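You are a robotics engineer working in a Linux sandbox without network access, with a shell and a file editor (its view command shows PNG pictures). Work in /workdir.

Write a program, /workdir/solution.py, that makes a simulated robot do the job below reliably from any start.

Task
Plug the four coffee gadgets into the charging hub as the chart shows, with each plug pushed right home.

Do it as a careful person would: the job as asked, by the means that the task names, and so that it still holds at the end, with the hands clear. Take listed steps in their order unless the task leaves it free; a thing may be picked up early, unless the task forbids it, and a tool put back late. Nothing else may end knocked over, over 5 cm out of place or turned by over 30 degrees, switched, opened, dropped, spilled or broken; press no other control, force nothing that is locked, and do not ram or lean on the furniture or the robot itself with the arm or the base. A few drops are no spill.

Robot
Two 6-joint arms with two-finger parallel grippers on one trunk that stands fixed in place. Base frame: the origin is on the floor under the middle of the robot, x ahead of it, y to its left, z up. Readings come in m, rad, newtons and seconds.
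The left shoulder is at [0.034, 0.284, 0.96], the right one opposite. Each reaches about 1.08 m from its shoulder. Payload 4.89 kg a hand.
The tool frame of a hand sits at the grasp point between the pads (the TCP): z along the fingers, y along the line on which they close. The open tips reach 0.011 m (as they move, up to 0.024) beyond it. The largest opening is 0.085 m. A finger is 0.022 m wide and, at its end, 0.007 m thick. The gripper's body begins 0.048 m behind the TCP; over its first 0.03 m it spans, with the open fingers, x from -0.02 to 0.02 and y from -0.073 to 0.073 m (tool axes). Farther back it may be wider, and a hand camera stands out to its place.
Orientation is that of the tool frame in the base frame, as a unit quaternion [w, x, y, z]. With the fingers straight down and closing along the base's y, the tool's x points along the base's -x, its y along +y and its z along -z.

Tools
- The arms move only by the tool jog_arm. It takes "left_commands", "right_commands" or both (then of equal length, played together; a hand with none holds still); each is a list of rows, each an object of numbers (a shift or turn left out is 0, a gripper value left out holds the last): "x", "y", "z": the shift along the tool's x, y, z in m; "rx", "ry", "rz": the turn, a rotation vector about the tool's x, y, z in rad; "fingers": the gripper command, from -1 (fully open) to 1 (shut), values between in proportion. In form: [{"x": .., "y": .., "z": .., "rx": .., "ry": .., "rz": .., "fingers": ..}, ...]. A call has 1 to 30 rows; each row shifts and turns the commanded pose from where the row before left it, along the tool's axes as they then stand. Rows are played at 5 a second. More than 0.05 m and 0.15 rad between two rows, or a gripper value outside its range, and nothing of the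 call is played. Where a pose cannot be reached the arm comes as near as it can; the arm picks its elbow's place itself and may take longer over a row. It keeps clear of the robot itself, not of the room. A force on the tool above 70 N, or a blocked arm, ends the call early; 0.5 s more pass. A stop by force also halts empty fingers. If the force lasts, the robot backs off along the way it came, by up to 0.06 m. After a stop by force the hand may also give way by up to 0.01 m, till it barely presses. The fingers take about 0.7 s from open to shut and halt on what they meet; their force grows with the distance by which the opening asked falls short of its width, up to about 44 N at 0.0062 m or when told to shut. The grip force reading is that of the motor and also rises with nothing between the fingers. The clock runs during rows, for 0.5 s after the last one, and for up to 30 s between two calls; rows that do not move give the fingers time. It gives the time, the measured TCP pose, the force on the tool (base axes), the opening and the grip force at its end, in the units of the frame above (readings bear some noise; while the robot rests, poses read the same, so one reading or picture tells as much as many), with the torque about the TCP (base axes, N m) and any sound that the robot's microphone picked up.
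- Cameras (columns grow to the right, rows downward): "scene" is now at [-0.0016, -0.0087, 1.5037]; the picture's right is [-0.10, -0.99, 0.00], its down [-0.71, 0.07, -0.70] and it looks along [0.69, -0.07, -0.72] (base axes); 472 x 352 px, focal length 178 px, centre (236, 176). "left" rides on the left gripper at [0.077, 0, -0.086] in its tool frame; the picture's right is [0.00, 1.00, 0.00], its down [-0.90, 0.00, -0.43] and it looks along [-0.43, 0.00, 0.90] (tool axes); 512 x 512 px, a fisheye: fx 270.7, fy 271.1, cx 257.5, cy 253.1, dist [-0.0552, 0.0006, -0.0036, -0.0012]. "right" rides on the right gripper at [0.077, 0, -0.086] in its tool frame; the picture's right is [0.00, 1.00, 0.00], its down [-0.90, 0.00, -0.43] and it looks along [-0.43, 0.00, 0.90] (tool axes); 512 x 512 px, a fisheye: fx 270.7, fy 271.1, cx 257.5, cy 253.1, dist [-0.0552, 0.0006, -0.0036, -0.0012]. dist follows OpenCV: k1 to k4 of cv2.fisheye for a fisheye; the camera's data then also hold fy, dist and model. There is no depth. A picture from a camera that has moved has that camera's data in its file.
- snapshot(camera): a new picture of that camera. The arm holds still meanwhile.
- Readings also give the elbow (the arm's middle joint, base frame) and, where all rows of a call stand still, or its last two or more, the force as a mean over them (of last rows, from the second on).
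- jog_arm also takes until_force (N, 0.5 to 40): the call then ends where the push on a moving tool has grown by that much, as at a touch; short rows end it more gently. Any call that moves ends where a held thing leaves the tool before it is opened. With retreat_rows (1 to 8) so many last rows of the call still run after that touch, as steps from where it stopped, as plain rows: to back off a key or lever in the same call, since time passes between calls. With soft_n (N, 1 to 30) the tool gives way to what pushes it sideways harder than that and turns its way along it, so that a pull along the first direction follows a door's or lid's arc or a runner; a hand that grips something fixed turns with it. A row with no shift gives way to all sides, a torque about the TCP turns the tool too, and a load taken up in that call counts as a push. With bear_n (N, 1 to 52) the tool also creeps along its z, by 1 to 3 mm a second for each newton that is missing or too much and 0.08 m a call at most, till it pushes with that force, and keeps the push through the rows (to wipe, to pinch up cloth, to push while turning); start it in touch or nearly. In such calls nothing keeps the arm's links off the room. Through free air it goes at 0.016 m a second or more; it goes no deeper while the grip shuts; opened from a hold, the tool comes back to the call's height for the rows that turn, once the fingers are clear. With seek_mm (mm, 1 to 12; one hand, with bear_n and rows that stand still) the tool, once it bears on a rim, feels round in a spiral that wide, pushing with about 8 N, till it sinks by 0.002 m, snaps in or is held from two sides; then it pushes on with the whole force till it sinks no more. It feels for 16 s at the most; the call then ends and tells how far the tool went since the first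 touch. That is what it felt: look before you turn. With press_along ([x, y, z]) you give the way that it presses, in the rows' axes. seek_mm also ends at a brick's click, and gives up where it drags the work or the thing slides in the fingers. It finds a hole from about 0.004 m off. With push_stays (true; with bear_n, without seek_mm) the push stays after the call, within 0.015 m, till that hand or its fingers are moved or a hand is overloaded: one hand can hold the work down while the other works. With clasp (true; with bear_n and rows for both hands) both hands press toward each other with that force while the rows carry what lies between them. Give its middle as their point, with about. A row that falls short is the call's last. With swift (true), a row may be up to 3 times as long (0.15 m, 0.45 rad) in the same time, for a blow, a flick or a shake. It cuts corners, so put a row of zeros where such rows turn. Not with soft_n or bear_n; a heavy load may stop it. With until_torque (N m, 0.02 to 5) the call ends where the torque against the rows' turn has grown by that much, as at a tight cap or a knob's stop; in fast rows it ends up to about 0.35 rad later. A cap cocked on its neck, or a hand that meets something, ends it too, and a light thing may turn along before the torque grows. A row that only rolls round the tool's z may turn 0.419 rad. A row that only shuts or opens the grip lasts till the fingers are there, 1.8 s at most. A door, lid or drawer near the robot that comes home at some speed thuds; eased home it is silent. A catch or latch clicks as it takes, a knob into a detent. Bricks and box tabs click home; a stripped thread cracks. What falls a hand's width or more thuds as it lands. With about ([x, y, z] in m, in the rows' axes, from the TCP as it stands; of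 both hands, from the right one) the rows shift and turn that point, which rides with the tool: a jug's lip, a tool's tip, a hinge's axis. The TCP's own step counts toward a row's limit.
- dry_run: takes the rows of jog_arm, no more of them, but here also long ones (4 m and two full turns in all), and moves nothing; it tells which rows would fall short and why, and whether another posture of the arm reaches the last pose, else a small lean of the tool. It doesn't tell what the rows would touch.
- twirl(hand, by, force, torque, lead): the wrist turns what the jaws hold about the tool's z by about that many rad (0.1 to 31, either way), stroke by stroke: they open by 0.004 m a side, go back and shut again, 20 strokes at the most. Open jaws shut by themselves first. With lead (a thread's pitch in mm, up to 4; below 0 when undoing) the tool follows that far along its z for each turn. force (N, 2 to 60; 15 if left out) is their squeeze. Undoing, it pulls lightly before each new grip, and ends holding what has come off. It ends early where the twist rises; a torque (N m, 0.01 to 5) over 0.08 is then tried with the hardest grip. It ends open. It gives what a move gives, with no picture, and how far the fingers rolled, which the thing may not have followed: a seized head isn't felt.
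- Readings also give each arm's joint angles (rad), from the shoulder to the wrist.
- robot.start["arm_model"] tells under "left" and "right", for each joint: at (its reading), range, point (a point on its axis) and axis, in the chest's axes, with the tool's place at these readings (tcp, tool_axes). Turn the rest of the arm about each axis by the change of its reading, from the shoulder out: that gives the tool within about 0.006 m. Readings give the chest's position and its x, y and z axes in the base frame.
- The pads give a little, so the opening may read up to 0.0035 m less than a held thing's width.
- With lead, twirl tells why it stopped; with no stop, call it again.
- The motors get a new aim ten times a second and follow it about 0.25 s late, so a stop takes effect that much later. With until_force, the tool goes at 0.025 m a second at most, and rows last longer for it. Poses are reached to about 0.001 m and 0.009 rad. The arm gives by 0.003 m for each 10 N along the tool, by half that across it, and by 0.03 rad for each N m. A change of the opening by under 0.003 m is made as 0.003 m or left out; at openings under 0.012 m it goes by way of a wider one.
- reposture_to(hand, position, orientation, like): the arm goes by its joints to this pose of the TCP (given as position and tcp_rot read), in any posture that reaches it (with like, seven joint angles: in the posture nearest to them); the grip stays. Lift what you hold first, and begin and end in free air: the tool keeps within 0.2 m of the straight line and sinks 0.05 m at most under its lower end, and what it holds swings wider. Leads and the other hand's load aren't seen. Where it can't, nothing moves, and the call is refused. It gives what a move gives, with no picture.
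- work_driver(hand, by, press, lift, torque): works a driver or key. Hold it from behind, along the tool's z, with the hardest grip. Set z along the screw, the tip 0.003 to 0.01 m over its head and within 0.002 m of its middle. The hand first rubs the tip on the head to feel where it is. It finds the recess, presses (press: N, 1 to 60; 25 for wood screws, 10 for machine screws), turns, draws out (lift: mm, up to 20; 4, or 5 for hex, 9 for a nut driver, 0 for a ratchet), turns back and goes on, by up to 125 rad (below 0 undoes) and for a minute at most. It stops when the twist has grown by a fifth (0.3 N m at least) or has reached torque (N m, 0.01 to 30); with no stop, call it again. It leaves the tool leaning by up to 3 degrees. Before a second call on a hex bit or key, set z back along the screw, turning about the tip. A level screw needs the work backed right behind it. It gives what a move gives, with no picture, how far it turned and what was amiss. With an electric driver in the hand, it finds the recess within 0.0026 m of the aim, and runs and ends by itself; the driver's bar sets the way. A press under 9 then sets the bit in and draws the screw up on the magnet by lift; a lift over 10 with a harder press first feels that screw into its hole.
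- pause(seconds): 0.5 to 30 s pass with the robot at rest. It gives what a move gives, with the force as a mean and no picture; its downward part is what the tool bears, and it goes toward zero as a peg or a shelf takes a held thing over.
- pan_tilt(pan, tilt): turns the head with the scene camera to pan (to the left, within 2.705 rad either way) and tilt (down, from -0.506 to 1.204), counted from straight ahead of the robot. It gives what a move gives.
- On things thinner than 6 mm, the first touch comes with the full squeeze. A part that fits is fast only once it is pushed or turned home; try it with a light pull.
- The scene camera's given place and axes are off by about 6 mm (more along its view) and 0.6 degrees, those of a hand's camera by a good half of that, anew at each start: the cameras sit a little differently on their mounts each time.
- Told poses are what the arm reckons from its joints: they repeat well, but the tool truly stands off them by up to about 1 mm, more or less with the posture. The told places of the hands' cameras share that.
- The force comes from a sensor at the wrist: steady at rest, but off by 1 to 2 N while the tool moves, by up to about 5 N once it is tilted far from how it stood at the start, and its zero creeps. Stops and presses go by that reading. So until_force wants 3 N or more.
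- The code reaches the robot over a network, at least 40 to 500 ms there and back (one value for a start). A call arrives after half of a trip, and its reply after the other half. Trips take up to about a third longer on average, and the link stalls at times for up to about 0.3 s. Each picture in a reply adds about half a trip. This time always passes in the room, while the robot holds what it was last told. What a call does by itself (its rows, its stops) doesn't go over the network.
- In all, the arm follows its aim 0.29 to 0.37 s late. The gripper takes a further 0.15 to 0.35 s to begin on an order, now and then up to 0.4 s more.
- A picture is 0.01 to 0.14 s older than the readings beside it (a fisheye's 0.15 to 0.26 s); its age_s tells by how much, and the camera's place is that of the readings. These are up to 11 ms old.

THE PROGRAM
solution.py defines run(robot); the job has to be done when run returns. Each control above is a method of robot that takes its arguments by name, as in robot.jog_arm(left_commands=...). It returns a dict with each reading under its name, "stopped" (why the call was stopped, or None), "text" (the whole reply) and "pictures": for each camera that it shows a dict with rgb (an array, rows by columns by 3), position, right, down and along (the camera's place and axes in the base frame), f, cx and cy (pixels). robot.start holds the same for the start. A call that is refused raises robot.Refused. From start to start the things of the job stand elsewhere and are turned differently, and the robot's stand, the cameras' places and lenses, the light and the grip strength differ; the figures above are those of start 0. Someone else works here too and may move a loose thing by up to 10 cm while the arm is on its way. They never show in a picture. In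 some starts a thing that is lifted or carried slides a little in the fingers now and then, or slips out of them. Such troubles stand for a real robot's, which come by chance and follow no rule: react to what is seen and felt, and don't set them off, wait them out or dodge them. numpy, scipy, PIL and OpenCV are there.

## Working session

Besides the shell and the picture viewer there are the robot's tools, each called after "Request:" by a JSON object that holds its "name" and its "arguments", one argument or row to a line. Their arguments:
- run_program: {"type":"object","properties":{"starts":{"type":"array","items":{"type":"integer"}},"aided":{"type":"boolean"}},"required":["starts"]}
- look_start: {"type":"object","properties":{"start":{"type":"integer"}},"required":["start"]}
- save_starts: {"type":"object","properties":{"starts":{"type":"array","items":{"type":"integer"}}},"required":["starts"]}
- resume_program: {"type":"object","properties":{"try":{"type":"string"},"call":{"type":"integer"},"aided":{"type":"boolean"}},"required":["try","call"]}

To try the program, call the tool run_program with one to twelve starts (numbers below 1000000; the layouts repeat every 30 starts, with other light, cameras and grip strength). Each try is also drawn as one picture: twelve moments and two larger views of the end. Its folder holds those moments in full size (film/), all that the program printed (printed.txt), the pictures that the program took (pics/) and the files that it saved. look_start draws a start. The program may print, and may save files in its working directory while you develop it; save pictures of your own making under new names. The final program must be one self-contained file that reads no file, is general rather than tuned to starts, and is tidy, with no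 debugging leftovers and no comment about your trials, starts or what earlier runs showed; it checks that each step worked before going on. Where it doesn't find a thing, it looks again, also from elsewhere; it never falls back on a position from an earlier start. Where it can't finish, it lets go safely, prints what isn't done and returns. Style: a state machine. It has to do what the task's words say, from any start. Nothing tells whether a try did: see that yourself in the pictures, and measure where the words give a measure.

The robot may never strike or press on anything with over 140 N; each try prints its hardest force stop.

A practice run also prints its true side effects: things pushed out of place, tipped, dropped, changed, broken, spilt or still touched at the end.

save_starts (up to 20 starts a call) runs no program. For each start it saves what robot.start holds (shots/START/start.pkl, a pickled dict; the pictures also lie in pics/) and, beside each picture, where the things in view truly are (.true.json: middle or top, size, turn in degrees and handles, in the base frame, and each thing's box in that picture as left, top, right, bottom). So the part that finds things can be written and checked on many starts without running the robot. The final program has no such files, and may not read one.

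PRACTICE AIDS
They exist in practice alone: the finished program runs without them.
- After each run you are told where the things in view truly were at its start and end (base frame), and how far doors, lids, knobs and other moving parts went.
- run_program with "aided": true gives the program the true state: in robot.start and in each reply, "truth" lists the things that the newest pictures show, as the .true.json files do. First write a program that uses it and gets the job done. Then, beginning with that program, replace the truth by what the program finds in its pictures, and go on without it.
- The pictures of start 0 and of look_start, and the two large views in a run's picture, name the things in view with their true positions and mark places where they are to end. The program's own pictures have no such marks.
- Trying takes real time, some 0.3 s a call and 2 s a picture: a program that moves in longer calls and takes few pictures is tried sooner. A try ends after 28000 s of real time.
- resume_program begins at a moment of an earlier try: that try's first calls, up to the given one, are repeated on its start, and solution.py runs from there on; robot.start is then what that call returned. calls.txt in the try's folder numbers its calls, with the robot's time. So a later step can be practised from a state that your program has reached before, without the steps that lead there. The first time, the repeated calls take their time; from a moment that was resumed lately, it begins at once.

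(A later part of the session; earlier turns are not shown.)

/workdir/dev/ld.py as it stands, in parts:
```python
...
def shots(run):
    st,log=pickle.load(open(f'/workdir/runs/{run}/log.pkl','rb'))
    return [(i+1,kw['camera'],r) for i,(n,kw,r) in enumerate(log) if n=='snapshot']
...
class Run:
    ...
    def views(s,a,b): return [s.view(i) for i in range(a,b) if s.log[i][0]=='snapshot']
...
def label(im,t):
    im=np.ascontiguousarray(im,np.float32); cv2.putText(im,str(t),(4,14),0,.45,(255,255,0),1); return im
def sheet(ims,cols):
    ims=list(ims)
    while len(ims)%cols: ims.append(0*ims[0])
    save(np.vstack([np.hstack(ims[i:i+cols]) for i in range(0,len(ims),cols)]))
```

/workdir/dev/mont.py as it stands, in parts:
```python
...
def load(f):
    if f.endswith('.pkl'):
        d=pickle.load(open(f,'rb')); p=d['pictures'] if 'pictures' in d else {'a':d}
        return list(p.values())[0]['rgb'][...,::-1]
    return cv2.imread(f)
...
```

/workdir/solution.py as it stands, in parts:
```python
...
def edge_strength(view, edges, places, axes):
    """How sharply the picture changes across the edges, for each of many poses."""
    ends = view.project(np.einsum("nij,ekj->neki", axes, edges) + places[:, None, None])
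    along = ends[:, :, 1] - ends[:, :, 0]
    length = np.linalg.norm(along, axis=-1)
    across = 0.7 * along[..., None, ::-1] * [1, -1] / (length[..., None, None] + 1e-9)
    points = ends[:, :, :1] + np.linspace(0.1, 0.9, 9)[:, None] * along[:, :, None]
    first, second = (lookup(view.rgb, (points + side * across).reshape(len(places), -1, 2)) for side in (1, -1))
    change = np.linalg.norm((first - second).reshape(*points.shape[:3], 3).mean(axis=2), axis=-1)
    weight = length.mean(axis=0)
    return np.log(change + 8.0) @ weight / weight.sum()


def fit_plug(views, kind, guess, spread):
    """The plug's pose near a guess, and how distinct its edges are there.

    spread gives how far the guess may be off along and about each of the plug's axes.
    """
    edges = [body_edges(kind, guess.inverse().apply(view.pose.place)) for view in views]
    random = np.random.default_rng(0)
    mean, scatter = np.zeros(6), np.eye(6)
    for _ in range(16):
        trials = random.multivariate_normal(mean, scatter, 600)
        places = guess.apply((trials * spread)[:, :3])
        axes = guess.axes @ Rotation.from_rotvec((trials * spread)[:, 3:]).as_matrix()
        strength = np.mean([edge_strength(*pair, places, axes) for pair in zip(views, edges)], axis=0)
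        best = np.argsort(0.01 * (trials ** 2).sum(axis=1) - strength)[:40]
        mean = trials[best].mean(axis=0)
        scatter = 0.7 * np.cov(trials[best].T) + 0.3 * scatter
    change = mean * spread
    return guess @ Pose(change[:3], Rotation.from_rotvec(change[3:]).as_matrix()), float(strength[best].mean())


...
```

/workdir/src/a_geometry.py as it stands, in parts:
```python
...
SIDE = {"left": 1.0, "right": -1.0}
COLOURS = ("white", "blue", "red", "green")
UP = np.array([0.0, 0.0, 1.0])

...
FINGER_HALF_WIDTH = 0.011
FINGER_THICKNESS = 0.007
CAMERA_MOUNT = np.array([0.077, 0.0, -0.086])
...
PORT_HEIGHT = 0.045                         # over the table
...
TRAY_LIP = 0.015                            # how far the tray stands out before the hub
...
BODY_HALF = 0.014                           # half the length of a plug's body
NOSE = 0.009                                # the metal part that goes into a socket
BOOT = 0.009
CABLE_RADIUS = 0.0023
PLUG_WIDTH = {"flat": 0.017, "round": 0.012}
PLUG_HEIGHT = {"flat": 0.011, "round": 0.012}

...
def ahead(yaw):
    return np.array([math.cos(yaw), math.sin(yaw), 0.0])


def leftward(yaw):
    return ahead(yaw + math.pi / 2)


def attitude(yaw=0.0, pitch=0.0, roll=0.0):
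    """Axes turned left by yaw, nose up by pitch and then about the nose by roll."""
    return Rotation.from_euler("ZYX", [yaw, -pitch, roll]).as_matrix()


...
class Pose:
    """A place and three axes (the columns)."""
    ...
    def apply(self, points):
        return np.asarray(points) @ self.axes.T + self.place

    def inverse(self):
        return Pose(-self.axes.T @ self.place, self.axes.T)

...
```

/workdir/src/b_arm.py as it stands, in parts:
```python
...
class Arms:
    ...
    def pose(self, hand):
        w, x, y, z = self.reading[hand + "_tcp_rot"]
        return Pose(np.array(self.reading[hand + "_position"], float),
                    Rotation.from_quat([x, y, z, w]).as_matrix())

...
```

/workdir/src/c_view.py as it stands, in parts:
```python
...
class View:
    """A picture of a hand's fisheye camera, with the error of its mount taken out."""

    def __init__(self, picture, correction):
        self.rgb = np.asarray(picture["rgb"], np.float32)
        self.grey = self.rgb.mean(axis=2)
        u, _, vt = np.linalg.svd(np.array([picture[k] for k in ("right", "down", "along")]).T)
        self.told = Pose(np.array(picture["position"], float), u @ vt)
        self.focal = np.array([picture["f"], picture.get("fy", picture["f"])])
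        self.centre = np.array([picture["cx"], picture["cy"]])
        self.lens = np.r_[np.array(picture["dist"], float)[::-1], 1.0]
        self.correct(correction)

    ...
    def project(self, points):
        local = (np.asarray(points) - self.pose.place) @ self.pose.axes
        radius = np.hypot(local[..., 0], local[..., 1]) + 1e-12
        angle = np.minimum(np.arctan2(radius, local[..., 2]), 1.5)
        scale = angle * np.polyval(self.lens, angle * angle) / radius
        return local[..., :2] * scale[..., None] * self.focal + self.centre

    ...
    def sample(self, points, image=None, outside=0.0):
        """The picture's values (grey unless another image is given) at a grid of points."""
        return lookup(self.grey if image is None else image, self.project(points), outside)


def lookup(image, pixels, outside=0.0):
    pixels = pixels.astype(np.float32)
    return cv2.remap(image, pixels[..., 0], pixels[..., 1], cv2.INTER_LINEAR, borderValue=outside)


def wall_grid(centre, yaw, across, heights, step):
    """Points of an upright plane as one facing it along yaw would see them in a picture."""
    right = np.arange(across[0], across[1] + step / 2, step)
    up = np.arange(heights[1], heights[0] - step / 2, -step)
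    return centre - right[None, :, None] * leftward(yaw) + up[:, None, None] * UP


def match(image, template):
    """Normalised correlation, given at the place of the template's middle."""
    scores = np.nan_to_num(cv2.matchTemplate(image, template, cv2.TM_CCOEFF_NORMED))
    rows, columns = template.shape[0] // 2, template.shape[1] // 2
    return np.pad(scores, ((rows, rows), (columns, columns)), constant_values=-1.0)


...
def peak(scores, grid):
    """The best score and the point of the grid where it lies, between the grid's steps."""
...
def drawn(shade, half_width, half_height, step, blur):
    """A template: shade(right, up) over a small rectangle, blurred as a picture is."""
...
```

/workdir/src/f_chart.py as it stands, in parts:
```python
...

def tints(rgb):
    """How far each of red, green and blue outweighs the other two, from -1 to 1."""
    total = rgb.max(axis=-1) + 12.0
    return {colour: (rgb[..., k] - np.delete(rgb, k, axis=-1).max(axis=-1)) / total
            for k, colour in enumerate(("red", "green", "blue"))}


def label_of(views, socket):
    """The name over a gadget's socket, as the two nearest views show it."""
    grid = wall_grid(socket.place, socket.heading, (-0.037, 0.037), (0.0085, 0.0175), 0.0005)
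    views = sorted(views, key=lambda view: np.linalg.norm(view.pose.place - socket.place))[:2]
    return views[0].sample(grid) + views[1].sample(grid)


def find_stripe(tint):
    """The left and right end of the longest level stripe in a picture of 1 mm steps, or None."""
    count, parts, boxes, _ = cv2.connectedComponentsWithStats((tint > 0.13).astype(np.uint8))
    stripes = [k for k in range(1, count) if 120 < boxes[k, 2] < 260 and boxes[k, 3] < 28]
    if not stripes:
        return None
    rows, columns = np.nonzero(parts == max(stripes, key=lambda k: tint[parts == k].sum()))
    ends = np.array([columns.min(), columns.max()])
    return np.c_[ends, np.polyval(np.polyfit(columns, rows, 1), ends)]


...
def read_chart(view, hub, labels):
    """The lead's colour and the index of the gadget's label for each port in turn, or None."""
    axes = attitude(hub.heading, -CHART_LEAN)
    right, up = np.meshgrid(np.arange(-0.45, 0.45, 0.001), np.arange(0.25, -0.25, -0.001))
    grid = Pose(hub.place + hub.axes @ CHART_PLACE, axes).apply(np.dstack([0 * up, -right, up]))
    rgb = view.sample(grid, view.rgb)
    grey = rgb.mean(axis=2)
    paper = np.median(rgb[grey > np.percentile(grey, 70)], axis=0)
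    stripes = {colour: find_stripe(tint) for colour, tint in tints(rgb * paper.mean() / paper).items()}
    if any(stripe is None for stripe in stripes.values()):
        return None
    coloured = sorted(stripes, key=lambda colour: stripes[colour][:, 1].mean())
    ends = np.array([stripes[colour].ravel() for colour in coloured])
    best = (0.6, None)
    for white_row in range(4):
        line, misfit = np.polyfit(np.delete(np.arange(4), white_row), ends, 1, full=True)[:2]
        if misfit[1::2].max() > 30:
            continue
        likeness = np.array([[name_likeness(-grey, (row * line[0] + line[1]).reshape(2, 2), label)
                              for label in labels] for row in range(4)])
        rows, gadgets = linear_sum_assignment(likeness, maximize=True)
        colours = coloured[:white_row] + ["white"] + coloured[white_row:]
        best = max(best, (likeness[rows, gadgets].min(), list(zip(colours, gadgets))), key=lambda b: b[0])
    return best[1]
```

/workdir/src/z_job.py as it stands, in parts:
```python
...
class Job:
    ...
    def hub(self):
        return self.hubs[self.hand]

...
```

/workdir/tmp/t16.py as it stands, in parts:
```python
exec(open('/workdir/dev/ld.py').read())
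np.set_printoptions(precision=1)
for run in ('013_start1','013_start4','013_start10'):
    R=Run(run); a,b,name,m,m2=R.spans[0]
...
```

```bash
cd /workdir && python3 - <<'E'
s=open('src/c_view.py').read()
s=s.replace('''        self.rgb = np.asarray(picture["rgb"], np.float32)
        self.grey''','''        rgb = np.asarray(picture["rgb"], np.float32)
        lit = rgb[rgb.min(axis=2) > 25]
        cast = np.median(lit / lit.mean(axis=1, keepdims=True), axis=0) if len(lit) else 1.0
        self.rgb = (rgb / cast).astype(np.float32)
        self.grey''')
s=s.replace('''"""A picture of a hand's fisheye camera, with the error of its mount taken out."""''','''"""A picture of a hand's fisheye camera, without its colour cast and its mount's error."""''')
s=s.replace('''def wall_grid(''','''def chroma(rgb, colour):
    """How strongly each pixel shows a lead's colour; the wooden tray shows little of any."""
    return np.maximum(rgb @ np.array(COLOUR_WEIGHTS[colour], np.float32), 0.0)


def tint(rgb, colour):
    """The same, whether in light or in shade."""
    return chroma(rgb, colour) / (rgb.max(axis=-1) + 12.0)


def wall_grid(''')
open('src/c_view.py','w').write(s)
s=open('src/a_geometry.py').read()
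s=s.replace('''COLOURS = ("white", "blue", "red", "green")
''','''COLOUR_WEIGHTS = {"white": (0.0, 0.0, 1.0), "red": (0.75, -1.3, 0.55),
                  "green": (-0.58, 1.0, -0.42), "blue": (-0.2, -0.8, 1.0)}
HUES = ("red", "green", "blue")
''')
s=s.replace('''PLUG_WIDTH = {"flat": 0.017, "round": 0.012}
PLUG_HEIGHT = {"flat": 0.011, "round": 0.012}''','''AXIS_HEIGHT = 0.0057                        # of a plug that lies on the table
PLUG_WIDTH = {"flat": 0.017, "round": 0.0113}
PLUG_HEIGHT = {"flat": 0.0087, "round": 0.0113}''')
open('src/a_geometry.py','w').write(s)
s=open('src/f_chart.py').read()
a=s.index('def tints'); b=s.index('def label_of'); s=s[:a]+s[b:]
s=s.replace('''    paper = np.median(rgb[grey > np.percentile(grey, 70)], axis=0)
    stripes = {colour: find_stripe(tint) for colour, tint in tints(rgb * paper.mean() / paper).items()}
''','''    stripes = {colour: find_stripe(tint(rgb, colour)) for colour in HUES}
''').replace('def find_stripe(tint)','def find_stripe(tints)').replace('(tint > 0.13)','(tints > 0.16)').replace('tint[parts == k]','tints[parts == k]')
open('src/f_chart.py','w').write(s)
E
cat > src/g_plugs.py <<'E'


# ---------------------------------------------------------------- the leads on the table

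def plug_shade(kind, colour):
    def shade(forward, left):
        body = (np.abs(forward) < BODY_HALF + 0.0005) & (np.abs(left) < PLUG_WIDTH[kind] / 2 + 0.0008)
        tail = (forward < 0) & (np.abs(left) < 0.004) & (forward > -BODY_HALF - BOOT - 0.006)
        nose = (forward > 0) & (forward < BODY_HALF + NOSE) & (np.abs(left) < PLUG_WIDTH[kind] / 2 - 0.003)
        return np.select([body | tail, nose], [1.0, 0.6 if colour == "white" else 0.0])
    return shade


def patch(pose, forward, left):
    """A level grid of 1 mm steps round a pose, as a picture with the pose's heading to the right."""
    along, across = np.meshgrid(np.arange(forward[0], forward[1] + 0.0005, 0.001),
                                np.arange(left[1], left[0] - 0.0005, -0.001))
    return pose.place + along[..., None] * ahead(pose.heading) + across[..., None] * leftward(pose.heading)


class TableMap:
    """Where a view shows each lead's colour on the table before the tray, in steps of 1 mm."""

    def __init__(self, view, hub, middle, half_size):
        self.view = view
        self.table = hub.place[2] - PORT_HEIGHT
        x, y = np.meshgrid(*(np.arange(-half, half, 0.001) for half in half_size))
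        self.grid = np.dstack([middle[0] + x, middle[1] + y, np.full_like(x, self.table + 0.007)])
        rgb = view.sample(self.grid, view.rgb)
        seen = (hub.inverse().apply(self.grid)[..., 0] < -TRAY_LIP) & (rgb.max(axis=2) > 12)
        shows = {colour: (tint(rgb, colour) - 0.12) / 0.28 for colour in HUES}
        pale = rgb.min(axis=2)
        pale = np.where(seen, pale, np.median(pale))
        around = cv2.medianBlur(np.clip(pale, 0, 255).astype(np.uint8), 51)
        shows["white"] = (pale / (around + 8.0) - 1.15) / 0.6
        self.shows = {colour: (np.clip(show, 0, 1) * seen).astype(np.float32) for colour, show in shows.items()}

    def at(self, image, points):
        return lookup(image, (points - self.grid[0, 0])[..., :2] / 0.001)

    def find_plugs(self, colour):
        """For each thick place of that colour: by kind of plug, the likeness and the pose."""
        show = self.shows[colour]
        bulk = cv2.GaussianBlur(show, (0, 0), 4.5)
        tops = (bulk > 0.55) & (bulk == cv2.dilate(bulk, np.ones((19, 19), np.uint8)))
        templates = {kind: drawn(plug_shade(kind, colour), 0.032, 0.015, 0.001, 0.001) for kind in PLUG_WIDTH}
        found = []
        for middle in self.grid[tops][np.argsort(-bulk[tops])[:8]]:
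            middle[2] = self.table + AXIS_HEIGHT
            best = dict.fromkeys(templates, (-1.0, None))
            for yaw in np.arange(-math.pi, math.pi, math.pi / 30):
                grid = patch(Pose(middle, attitude(yaw)), (-0.046, 0.046), (-0.022, 0.022))
                for kind, template in templates.items():
                    likeness, place = peak(match(self.at(show, grid), template), grid)
                    if likeness > best[kind][0]:
                        best[kind] = (likeness, Pose(place, attitude(yaw)))
            found.append(best)
        return found

    def trace(self, colour, plug):
        """Poses along the cable behind a plug, 4 mm apart and each facing the plug."""
        show = cv2.GaussianBlur(self.shows[colour], (0, 0), 1.2)
        bends = np.array([(first,) + 4 * (later,) for first in np.linspace(-0.6, 0.6, 25)
                          for later in np.linspace(-0.36, 0.36, 13)])
        place, yaw = plug.apply([-BODY_HALF - BOOT + 0.002, 0.0, 0.0]), plug.heading
        poses, lost = [], 0
        while lost < 8 and len(poses) < CABLE_LENGTH / 0.004:
            yaws = yaw + np.cumsum(bends, axis=1)
            paths = place - 0.004 * np.cumsum(np.dstack([np.cos(yaws), np.sin(yaws), 0 * yaws]), axis=1)
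            values = self.at(show, paths)
            best = np.argmax(values @ [1.0, 0.9, 0.7, 0.5, 0.4] - 0.7 * (bends ** 2).sum(axis=1))
            place, yaw = paths[best, 0], yaws[best, 0]
            poses.append(Pose(place, attitude(yaws[best, :2].mean())))
            lost = lost + 1 if values[best, 0] < 0.25 else 0
        return poses[:len(poses) - lost]

    def lying_on(self, colour, cable):
        """The colours of the other leads that pass over a traced cable."""
        if len(cable) < 2:
            return set()
        places = np.array([pose.place for pose in cable])
        points = np.linspace(places[:-1], places[1:], 4, endpoint=False)
        own = self.at(self.shows[colour], points)
        return {other for other, show in self.shows.items() if (self.at(show, points) - own).max() > 0.5}

    def crowding(self, pose, width, colour, margin=0.0):
        """How many square mm of leads are in the way of fingers that take this width at a pose."""
        outer = width / 2 + FINGER_GAP + FINGER_THICKNESS + margin
        grid = patch(pose, (-0.017 - margin, 0.013 + margin), (-outer, outer))
        beside = np.abs((grid - pose.place) @ leftward(pose.heading)) > width / 2 + 0.003
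        others = np.max([self.at(show, grid) for other, show in self.shows.items() if other != colour], axis=0)
        own = self.at(self.shows[colour], grid) * beside * (margin == 0.0)
        return float((np.maximum(others, own) > 0.5).sum())


# ---------------------------------------------------------------- a plug's exact pose

def plug_edges(kind, colour, eye):
    """The edges of a plug that an eye sees, as pairs of points in the plug's frame."""
    corners = [(1, 1), (-1, 1), (-1, -1), (1, -1)] if kind == "flat" else [
        (1, 0.41), (0.41, 1), (-0.41, 1), (-1, 0.41), (-1, -0.41), (-0.41, -1), (0.41, -1), (1, -0.41)]
    outline = np.array(corners) * [PLUG_WIDTH[kind] / 2, PLUG_HEIGHT[kind] / 2]
    following = np.roll(outline, -1, axis=0)
    outward = (following - outline) @ [[0, -1], [1, 0]]
    faces_eye = ((eye[1:] - outline) * outward).sum(axis=1) > 0
    edges = [(np.r_[-BODY_HALF, corner], np.r_[BODY_HALF, corner])
             for corner in outline[faces_eye != np.roll(faces_eye, 1)]]
    for end in (-BODY_HALF, BODY_HALF):
        visible = faces_eye | (eye[0] / end > 1)
        edges += [(np.r_[end, a], np.r_[end, b]) for a, b in zip(outline[visible], following[visible])]
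    if (kind, colour) == ("flat", "white"):
        edges.append(([BODY_HALF + NOSE, 0.0055, 0.002], [BODY_HALF + NOSE, -0.0055, 0.002]))
    return np.array(edges)


def edge_strength(view, image, edges, places, axes):
    """How sharply the image changes across the edges, for each of many poses."""
    ends = view.project(np.einsum("nij,ekj->neki", axes, edges) + places[:, None, None])
    along = ends[:, :, 1] - ends[:, :, 0]
    length = np.linalg.norm(along, axis=-1)
    across = 0.7 * along[..., None, ::-1] * [1, -1] / (length[..., None, None] + 1e-9)
    points = ends[:, :, :1] + np.linspace(0.1, 0.9, 9)[:, None] * along[:, :, None]
    first, second = (lookup(image, (points + side * across).reshape(len(places), -1, 2)) for side in (1, -1))
    change = np.abs((first - second).reshape(points.shape[:3]).mean(axis=2))
    weight = length.mean(axis=0)
    return np.log1p(change / 4.0) @ weight / weight.sum()


def fit_plug(views, kind, colour, guess, spread):
    """The plug's pose near a guess, and how distinct its edges are there.

    spread tells how far the guess may be off, along and about each of the plug's axes.
    """
    evidence = [(view, chroma(view.rgb, colour), plug_edges(kind, colour, guess.inverse().apply(view.pose.place)))
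                for view in views]
    random = np.random.default_rng(0)
    mean, scatter = np.zeros(6), 1.5 * np.eye(6)
    for _ in range(16):
        trials = random.multivariate_normal(mean, scatter, 600)
        places = guess.apply((trials * spread)[:, :3])
        axes = guess.axes @ Rotation.from_rotvec((trials * spread)[:, 3:]).as_matrix()
        strength = np.mean([edge_strength(*each, places, axes) for each in evidence], axis=0)
        best = np.argsort(0.015 * (trials ** 2).sum(axis=1) - strength)[:40]
        mean = trials[best].mean(axis=0)
        scatter = 0.7 * np.cov(trials[best].T) + 0.3 * scatter
    change = mean * spread
    return guess @ Pose(change[:3], Rotation.from_rotvec(change[3:]).as_matrix()), float(strength[best].mean())
E
sed -i 's/^CABLE_RADIUS = 0.0023/CABLE_LENGTH = 0.42\nCABLE_WIDTH = 0.0045/; s/^FINGER_THICKNESS = 0.007/FINGER_THICKNESS = 0.007\nFINGER_GAP = 0.005                          # on each side of a thing before it is gripped/' src/a_geometry.py
cat > tmp/t17.py <<'E'
exec(open('/workdir/dev/ld.py').read())
ims=[]; CL={'white':(255,255,0),'red':(0,255,255),'green':(255,0,255),'blue':(255,160,0)}
for run,calls in (('013_start1',(81,107,125,173,252)),('013_start4',(81,149,222)),('013_start10',(123,287))):
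    R=Run(run)
    for a,b,name,m,m2 in R.spans:
        if name=='survey' and min(abs(a-c) for c in calls)<2:
            for v in R.views(a,b):
                if (v.hand=='right')!=(a>170 and run!='013_start4' or a==999): continue
                M=TableMap(v,R.hub[v.hand],v.pose.place,(0.18,0.3)); im=np.ascontiguousarray(v.sample(M.grid,v.rgb)[::-1,::-1].transpose(1,0,2))*1.2; txt=''
                f=lambda p:(int((M.grid[-1,-1,1]-p[1])*1e3),int((M.grid[-1,-1,0]-p[0])*1e3))
                for c in CL:
                    on=set()
                    for F in M.find_plugs(c):
                        kind=max(F,key=lambda k:F[k][0]); l,p=F[kind]
                        cv2.putText(im,f"{F['flat'][0]*100:.0f}/{F['round'][0]*100:.0f} {M.crowding(p,PLUG_WIDTH[kind],c):.0f}",np.add(f(p.place),(-30,-22)),0,.4,CL[c],1)
                        if l>0.68:
                            T=M.trace(c,p); on|=M.lying_on(c,T)
                            for q in T: cv2.circle(im,f(q.place),1,CL[c],-1)
                    if on: txt+=f' {c[0]}<'+''.join(o[0] for o in on)
                ims.append(label(im,f'{run[4:]} {a}{txt}'))
sheet([cv2.resize(i,None,fx=.85,fy=.85,interpolation=cv2.INTER_AREA) for i in ims],3)
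E
python3 tmp/t17.py
```

```text
(no output)
```

View /workdir/tmp/m.png

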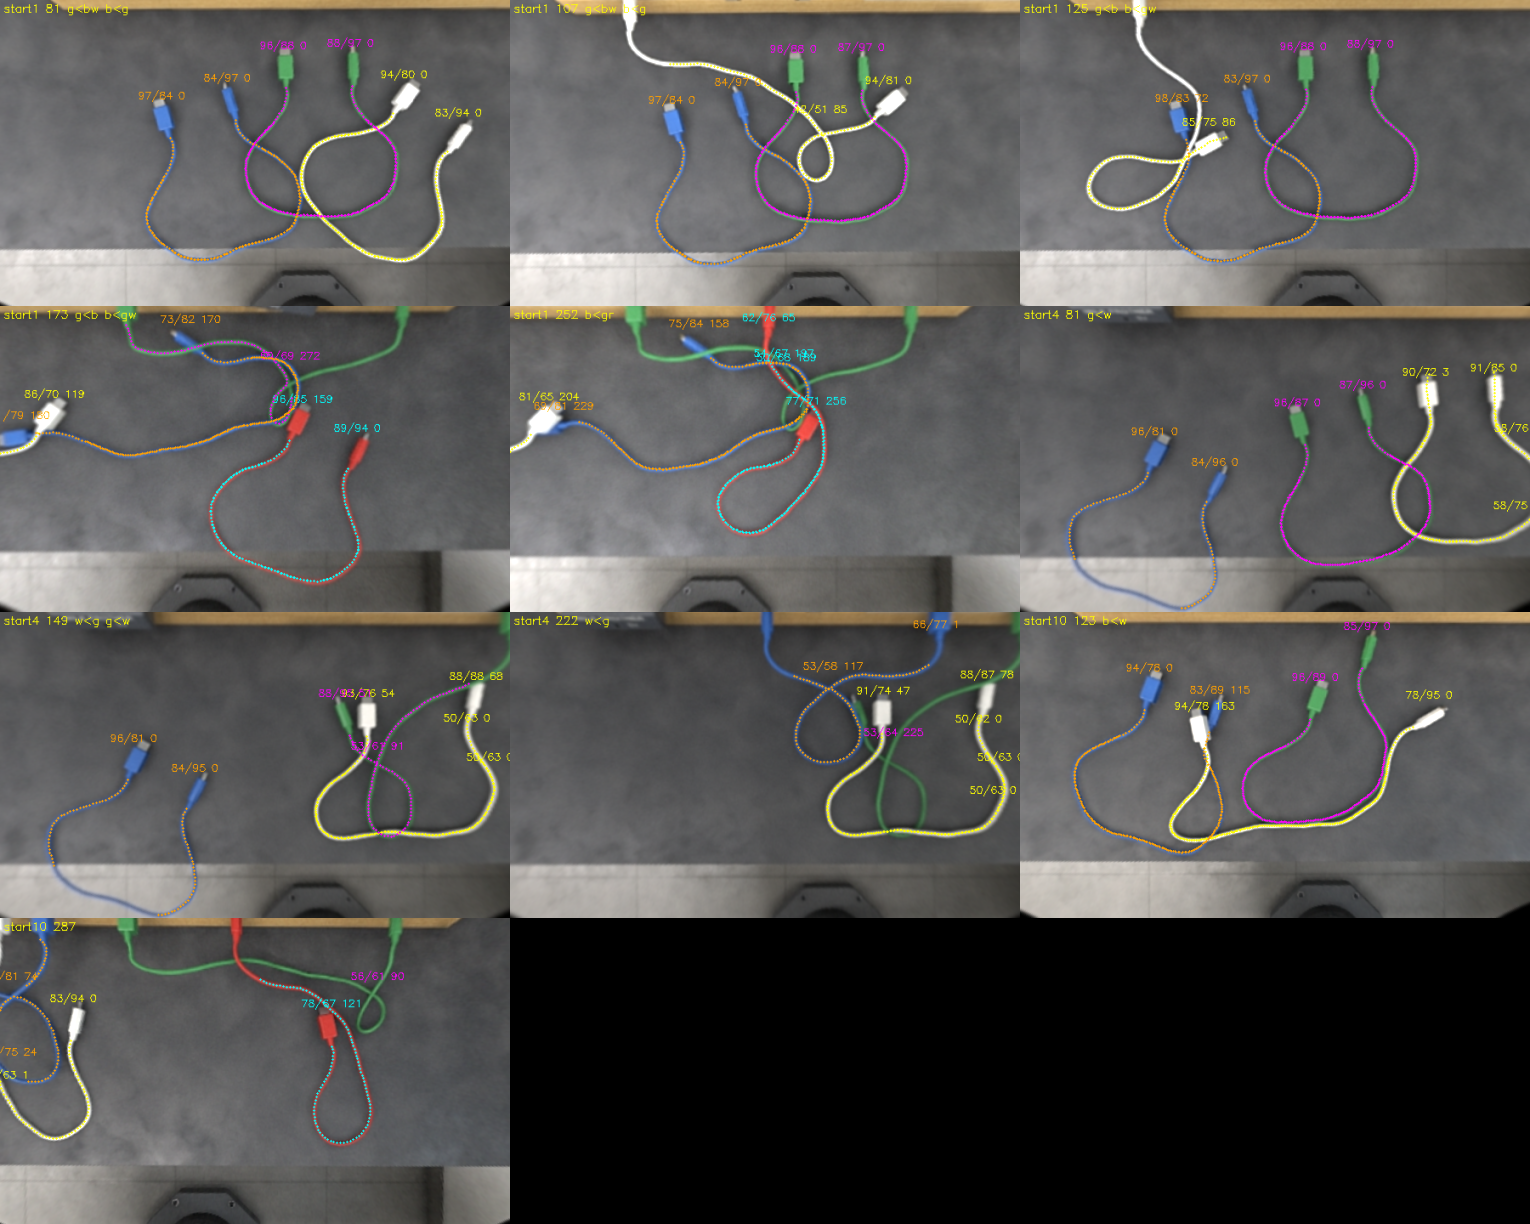

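```bash
cd /workdir && cat > tmp/t18.py <<'E'
exec(open('/workdir/dev/ld.py').read())
ims=[]
def add(v,hub,tag):
    M=TableMap(v,hub,v.pose.place,(0.18,0.3)); C=list(M.shows)
    D={c:cv2.dilate(M.shows[c],np.ones((3,3),np.uint8)) for c in C}
    for a,b in itertools.combinations(C,2):
        if 'white' in (a,b) and 0: continue
        o=cv2.GaussianBlur(M.shows[a],(0,0),4)*cv2.GaussianBlur(M.shows[b],(0,0),4)
        tops=(o>0.09)&(o==cv2.dilate(o,np.ones((31,31),np.uint8)))
        for p in M.grid[tops]:
            x,y=np.meshgrid(np.linspace(.02,-.02,140),np.linspace(.02,-.02,140),indexing='ij'); px=v.project(p+np.dstack([x,y,0*x])).astype(np.float32)
            ims.append(label(cv2.remap(v.rgb,px[...,0],px[...,1],cv2.INTER_CUBIC)*1.2,tag))
for run in ('013_start1','013_start4'):
    R=Run(run); a,b=R.spans[2][:2]
    for v in R.views(a,b):
        if v.hand=='left': add(v,R.hub['left'],run[9:])
for s in (19,23,8):
    run=f'012_start{s}'; S=shots(run); cal=pickle.load(open(f'runs/{run}/cal.pkl','rb'))
    add(View(S[17][2]['pictures']['left'],cal['left'][0]),Pose(cal['left'][1],np.eye(3)),s)
sheet(ims,10)
E
python3 tmp/t18.py
```

```text
(no output)
```

View /workdir/tmp/m.png

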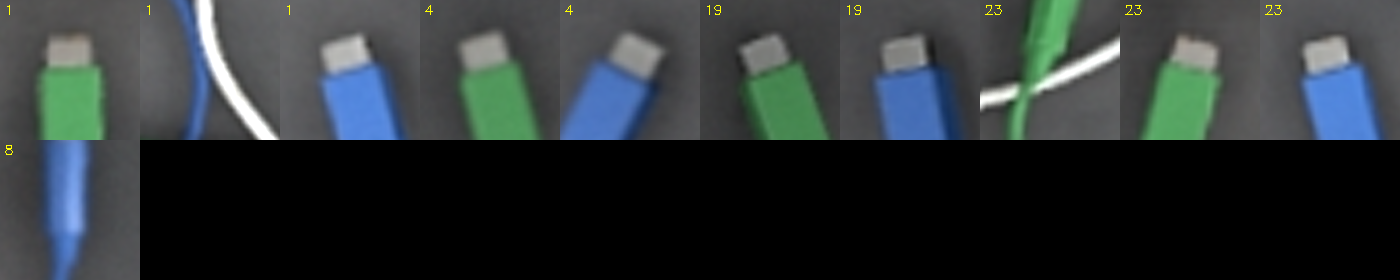

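```bash
cd /workdir && wc -l src/*.py dev/*.py && cat src/a_geometry.py src/b_arm.py
```

```text
  147 src/a_geometry.py
  104 src/b_arm.py
  101 src/c_view.py
   64 src/d_hub.py
   69 src/e_gadgets.py
   53 src/f_chart.py
  147 src/g_plugs.py
   31 src/h_grasp.py
  238 src/z_job.py
   42 dev/base.py
   23 dev/base2.py
   40 dev/collect.py
   40 dev/exp1.py
   22 dev/hook.py
   16 dev/ins.py
   29 dev/ld.py
   21 dev/lineups.py
   16 dev/mont.py
   12 dev/surveys.py
   31 dev/vis.py
 1246 total
"""Plug the four coffee gadgets into the charging hub as the chart shows.

The hands find the hub and calibrate their cameras on it, read the chart, and
slide each gadget against the tray's back rail. Then they take one plug after
another from the table and push it home. See Job for the state machine.
"""
import itertools
import math
from dataclasses import dataclass

import cv2
import numpy as np
from scipy.optimize import least_squares, linear_sum_assignment
from scipy.spatial.transform import Rotation

HANDS = ("left", "right")
SIDE = {"left": 1.0, "right": -1.0}
COLOUR_WEIGHTS = {"white": (0.0, 0.0, 1.0), "red": (0.75, -1.3, 0.55),
                  "green": (-0.58, 1.0, -0.42), "blue": (-0.2, -0.8, 1.0)}
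HUES = ("red", "green", "blue")
UP = np.array([0.0, 0.0, 1.0])

# The robot (m, rad).
ARM_BASE = np.array([0.06, 0.42, 0.96])     # of the left arm; the right one is opposite
ARM_OFFSET = 0.134                          # of the wrist, sideways from the arm's plane
ARM_LENGTH = 0.817                          # upper arm and forearm
WRIST_LINK = 0.1
WRIST_TO_TCP = 0.242
ROLL_LIMIT = 2.95
FULL_OPENING = 0.085
FINGER_REACH = 0.024                        # of nearly shut tips beyond the TCP
FINGER_HALF_WIDTH = 0.011
FINGER_THICKNESS = 0.007
FINGER_GAP = 0.005                          # on each side of a thing before it is gripped
CAMERA_MOUNT = np.array([0.077, 0.0, -0.086])
FINGERS_DOWN = np.diag([-1.0, 1.0, -1.0])
LEAN = 0.35                                 # of the fingers from upright while they hold a plug

# The things (m).
PORT_PITCH = 0.044
PORT_HEIGHT = 0.045                         # over the table
SOCKET_HEIGHT = 0.043
TRAY_HEIGHT = 0.03
TRAY_LIP = 0.015                            # how far the tray stands out before the hub
HUB_HALF_WIDTH = 0.095
CHART_PLACE = np.array([0.285, 0.0, 0.085])  # roughly, from the hub's ports
CHART_LEAN = 0.5
BODY_HALF = 0.014                           # half the length of a plug's body
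NOSE = 0.009                                # the metal part that goes into a socket
BOOT = 0.009
CABLE_LENGTH = 0.42
CABLE_WIDTH = 0.0045
AXIS_HEIGHT = 0.0057                        # of a plug that lies on the table
PLUG_WIDTH = {"flat": 0.017, "round": 0.0113}
PLUG_HEIGHT = {"flat": 0.0087, "round": 0.0113}

# Where the hub is to be in the tool's frame, and the tool's yaw, lean and roll.
CALIBRATION_VIEWS = (((0.0, 0.0, 0.14), -0.5, 0.3, 0.0), ((0.0, 0.0, 0.13), 0.0, 0.5, 0.4),
                     ((0.0, 0.0, 0.14), 0.5, 0.4, 0.0), ((0.0, 0.0, 0.13), 0.0, 0.5, -0.4),
                     ((0.03, 0.0, 0.13), 0.0, 0.9, 0.0), ((0.01, 0.0, 0.065), 0.0, 0.8, 0.0),
                     ((-0.015, 0.0, 0.11), 0.0, 0.2, 0.0))
# How far a plug may be off its first guess, along and about its own axes.
ON_TABLE_SPREAD = np.array([0.002, 0.002, 0.0015, 0.08, 0.05, 0.08])
IN_HAND_SPREAD = np.array([0.0006, 0.0007, 0.0015, 0.02, 0.04, 0.01])
# Where to try for a socket, to the left of and above the place at which it is seen.
SEARCH_STEPS = 0.0013 * np.array([(0, 0), (0, 1), (0, -1), (1, 0), (-1, 0), (0, 2), (0, -2),
                                  (1, 1), (-1, -1), (-1, 1), (1, -1)])


# ---------------------------------------------------------------- geometry

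def unit(vector):
    return vector / np.linalg.norm(vector)


def wrap(angle):
    return (angle + math.pi) % (2 * math.pi) - math.pi


def ahead(yaw):
    return np.array([math.cos(yaw), math.sin(yaw), 0.0])


def leftward(yaw):
    return ahead(yaw + math.pi / 2)


def attitude(yaw=0.0, pitch=0.0, roll=0.0):
    """Axes turned left by yaw, nose up by pitch and then about the nose by roll."""
    return Rotation.from_euler("ZYX", [yaw, -pitch, roll]).as_matrix()


def angles_of(axes):
    yaw, dip, roll = Rotation.from_matrix(axes).as_euler("ZYX")
    return np.array([yaw, -dip, roll])


@dataclass
class Pose:
    """A place and three axes (the columns)."""
    place: np.ndarray
    axes: np.ndarray

    def __matmul__(self, other):
        return Pose(self.apply(other.place), self.axes @ other.axes)

    def apply(self, points):
        return np.asarray(points) @ self.axes.T + self.place

    def inverse(self):
        return Pose(-self.axes.T @ self.place, self.axes.T)

    def shifted(self, shift):
        return Pose(self.place + shift, self.axes)

    @property
    def heading(self):
        return math.atan2(self.axes[1, 0], self.axes[0, 0])


def tool_pose(place, yaw=0.0, lean=0.0, roll=0.0):
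    """The tool with its camera behind the fingers, which point down and lean ahead."""
    return Pose(np.array(place, float), attitude(yaw, lean, roll) @ FINGERS_DOWN)


def aimed_at(target, spot, yaw=0.0, lean=0.0, roll=0.0):
    """The tool pose that has the target at the given spot of the tool's frame."""
    pose = tool_pose(target, yaw, lean, roll)
    return pose.shifted(-pose.axes @ np.array(spot, float))


def arm_azimuth(hand, pose):
    """The direction of the arm's plane, and the wrist's place from the arm's base."""
    wrist = pose.place - WRIST_TO_TCP * pose.axes[:, 2] - ARM_BASE * [1, SIDE[hand], 1]
    aside = math.asin(min(1.0, ARM_OFFSET / math.hypot(wrist[0], wrist[1])))
    return math.atan2(wrist[1], wrist[0]) + SIDE[hand] * aside, wrist


def spare_reach(hand, pose):
    """How much farther the arm could stretch at this pose; below zero it is out of reach."""
    azimuth, wrist = arm_azimuth(hand, pose)
    link = unit(np.cross(pose.axes[:, 2], leftward(azimuth)))
    if math.acos(np.clip(-pose.axes[:, 0] @ link, -1, 1)) > ROLL_LIMIT:
        return -1.0
    joint = wrist - WRIST_LINK * link
    return ARM_LENGTH - math.hypot(joint @ ahead(azimuth), joint[2])


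# ---------------------------------------------------------------- the arms

class Trouble(Exception):
    """A step did not work out; the state machine decides how to go on."""


class Arms:
    """Moves the hands by poses in the base frame and keeps the newest readings."""

    def __init__(self, robot):
        self.robot = robot
        self.reading = robot.start
        self.aim = {hand: self.pose(hand) for hand in HANDS}
        self.correction = {hand: np.zeros(6) for hand in HANDS}
        self.heard = ""

    def pose(self, hand):
        w, x, y, z = self.reading[hand + "_tcp_rot"]
        return Pose(np.array(self.reading[hand + "_position"], float),
                    Rotation.from_quat([x, y, z, w]).as_matrix())

    def force(self, hand):
        return np.array(self.reading[hand + "_ft_force"], float)

    def opening(self, hand):
        return self.reading[hand + "_width"]

    def look(self, hand):
        return View(self.robot.snapshot(camera=hand)["pictures"][hand], self.correction[hand])

    def jog(self, hand, rows, **options):
        """Plays the rows; tells why the call was stopped, or None."""
        self.reading = self.robot.jog_arm(**{hand + "_commands": rows}, **options)
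        self.heard += str(self.reading.get("heard") or "")
        return self.reading["stopped"]

    def rest(self, hand):
        self.jog(hand, [{"x": 0.0}] * 2)

    def grip(self, hand, opening):
        self.jog(hand, [{"fingers": self.finger_command(opening)}])

    @staticmethod
    def finger_command(opening):
        return float(np.clip(1 - 2 * opening / FULL_OPENING, -1, 1))

    def rows_to(self, hand, goals, step, turn):
        """Rows through the goals, turning the way that the wrist's last joint allows."""
        def coordinates(pose):
            angles = angles_of(pose.axes @ FINGERS_DOWN)
            azimuth = arm_azimuth(hand, pose)[0]
            angles[0] = azimuth + wrap(angles[0] - azimuth)
            return np.r_[pose.place, angles]

        rows, last = [], self.aim[hand]
        for goal in goals:
            start, end = coordinates(last), coordinates(goal)
            count = math.ceil(max(np.linalg.norm(end[:3] - start[:3]) / step,
                                  np.linalg.norm(end[3:] - start[3:]) / turn, 1))
            for between in np.linspace(start, end, count + 1)[1:]:
                pose = tool_pose(between[:3], *between[3:])
                change = last.inverse() @ pose
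                values = np.r_[change.place, Rotation.from_matrix(change.axes).as_rotvec()]
                rows.append(dict(zip(("x", "y", "z", "rx", "ry", "rz"), values.tolist())))
                last = pose
        return rows

    def move(self, hand, *goals, step=0.04, turn=0.11, opening=None):
        """A free move that ends at rest. Raises Trouble if the hand does not get there."""
        rows = self.rows_to(hand, goals, step, turn) + [{"x": 0.0}] * 2
        if opening is not None:
            rows[0]["fingers"] = self.finger_command(opening)
        for first in range(0, len(rows), 30):
            stopped = self.jog(hand, rows[first:first + 30])
            if stopped:
                self.aim[hand] = self.pose(hand)
                raise Trouble(f"the {hand} hand's move was {stopped}")
        goal, pose = goals[-1], self.pose(hand)
        turned = Rotation.from_matrix(goal.axes.T @ pose.axes).as_rotvec()
        self.aim[hand] = Pose((goal.place + pose.place) / 2,
                              goal.axes @ Rotation.from_rotvec(turned / 2).as_matrix())
        if np.linalg.norm(goal.place - pose.place) > 0.008 or np.linalg.norm(turned) > 0.06:
            self.aim[hand] = goal
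            raise Trouble(f"the {hand} hand fell short of its goal")

    def feel(self, hand, shift, force, step=0.001):
        """Shifts the hand slowly till the push has grown by force; tells whether it did."""
        start = self.aim[hand]
        length = np.linalg.norm(shift)
        step = max(step, length / 29.5)
        stopped = self.jog(hand, self.rows_to(hand, [start.shifted(shift)], step, 0.1),
                           until_force=force)
        if stopped:
            length = (self.pose(hand).place - start.place) @ unit(shift)
        self.aim[hand] = start.shifted(length * unit(shift))
        return bool(stopped)

    def seek(self, hand, direction, force, width_mm):
        """Bears along the direction and feels round for a hole."""
        self.jog(hand, [{"x": 0.0}] * 10, bear_n=force, seek_mm=width_mm,
                 press_along=(self.aim[hand].axes.T @ direction).tolist())
        self.aim[hand] = self.pose(hand)
```

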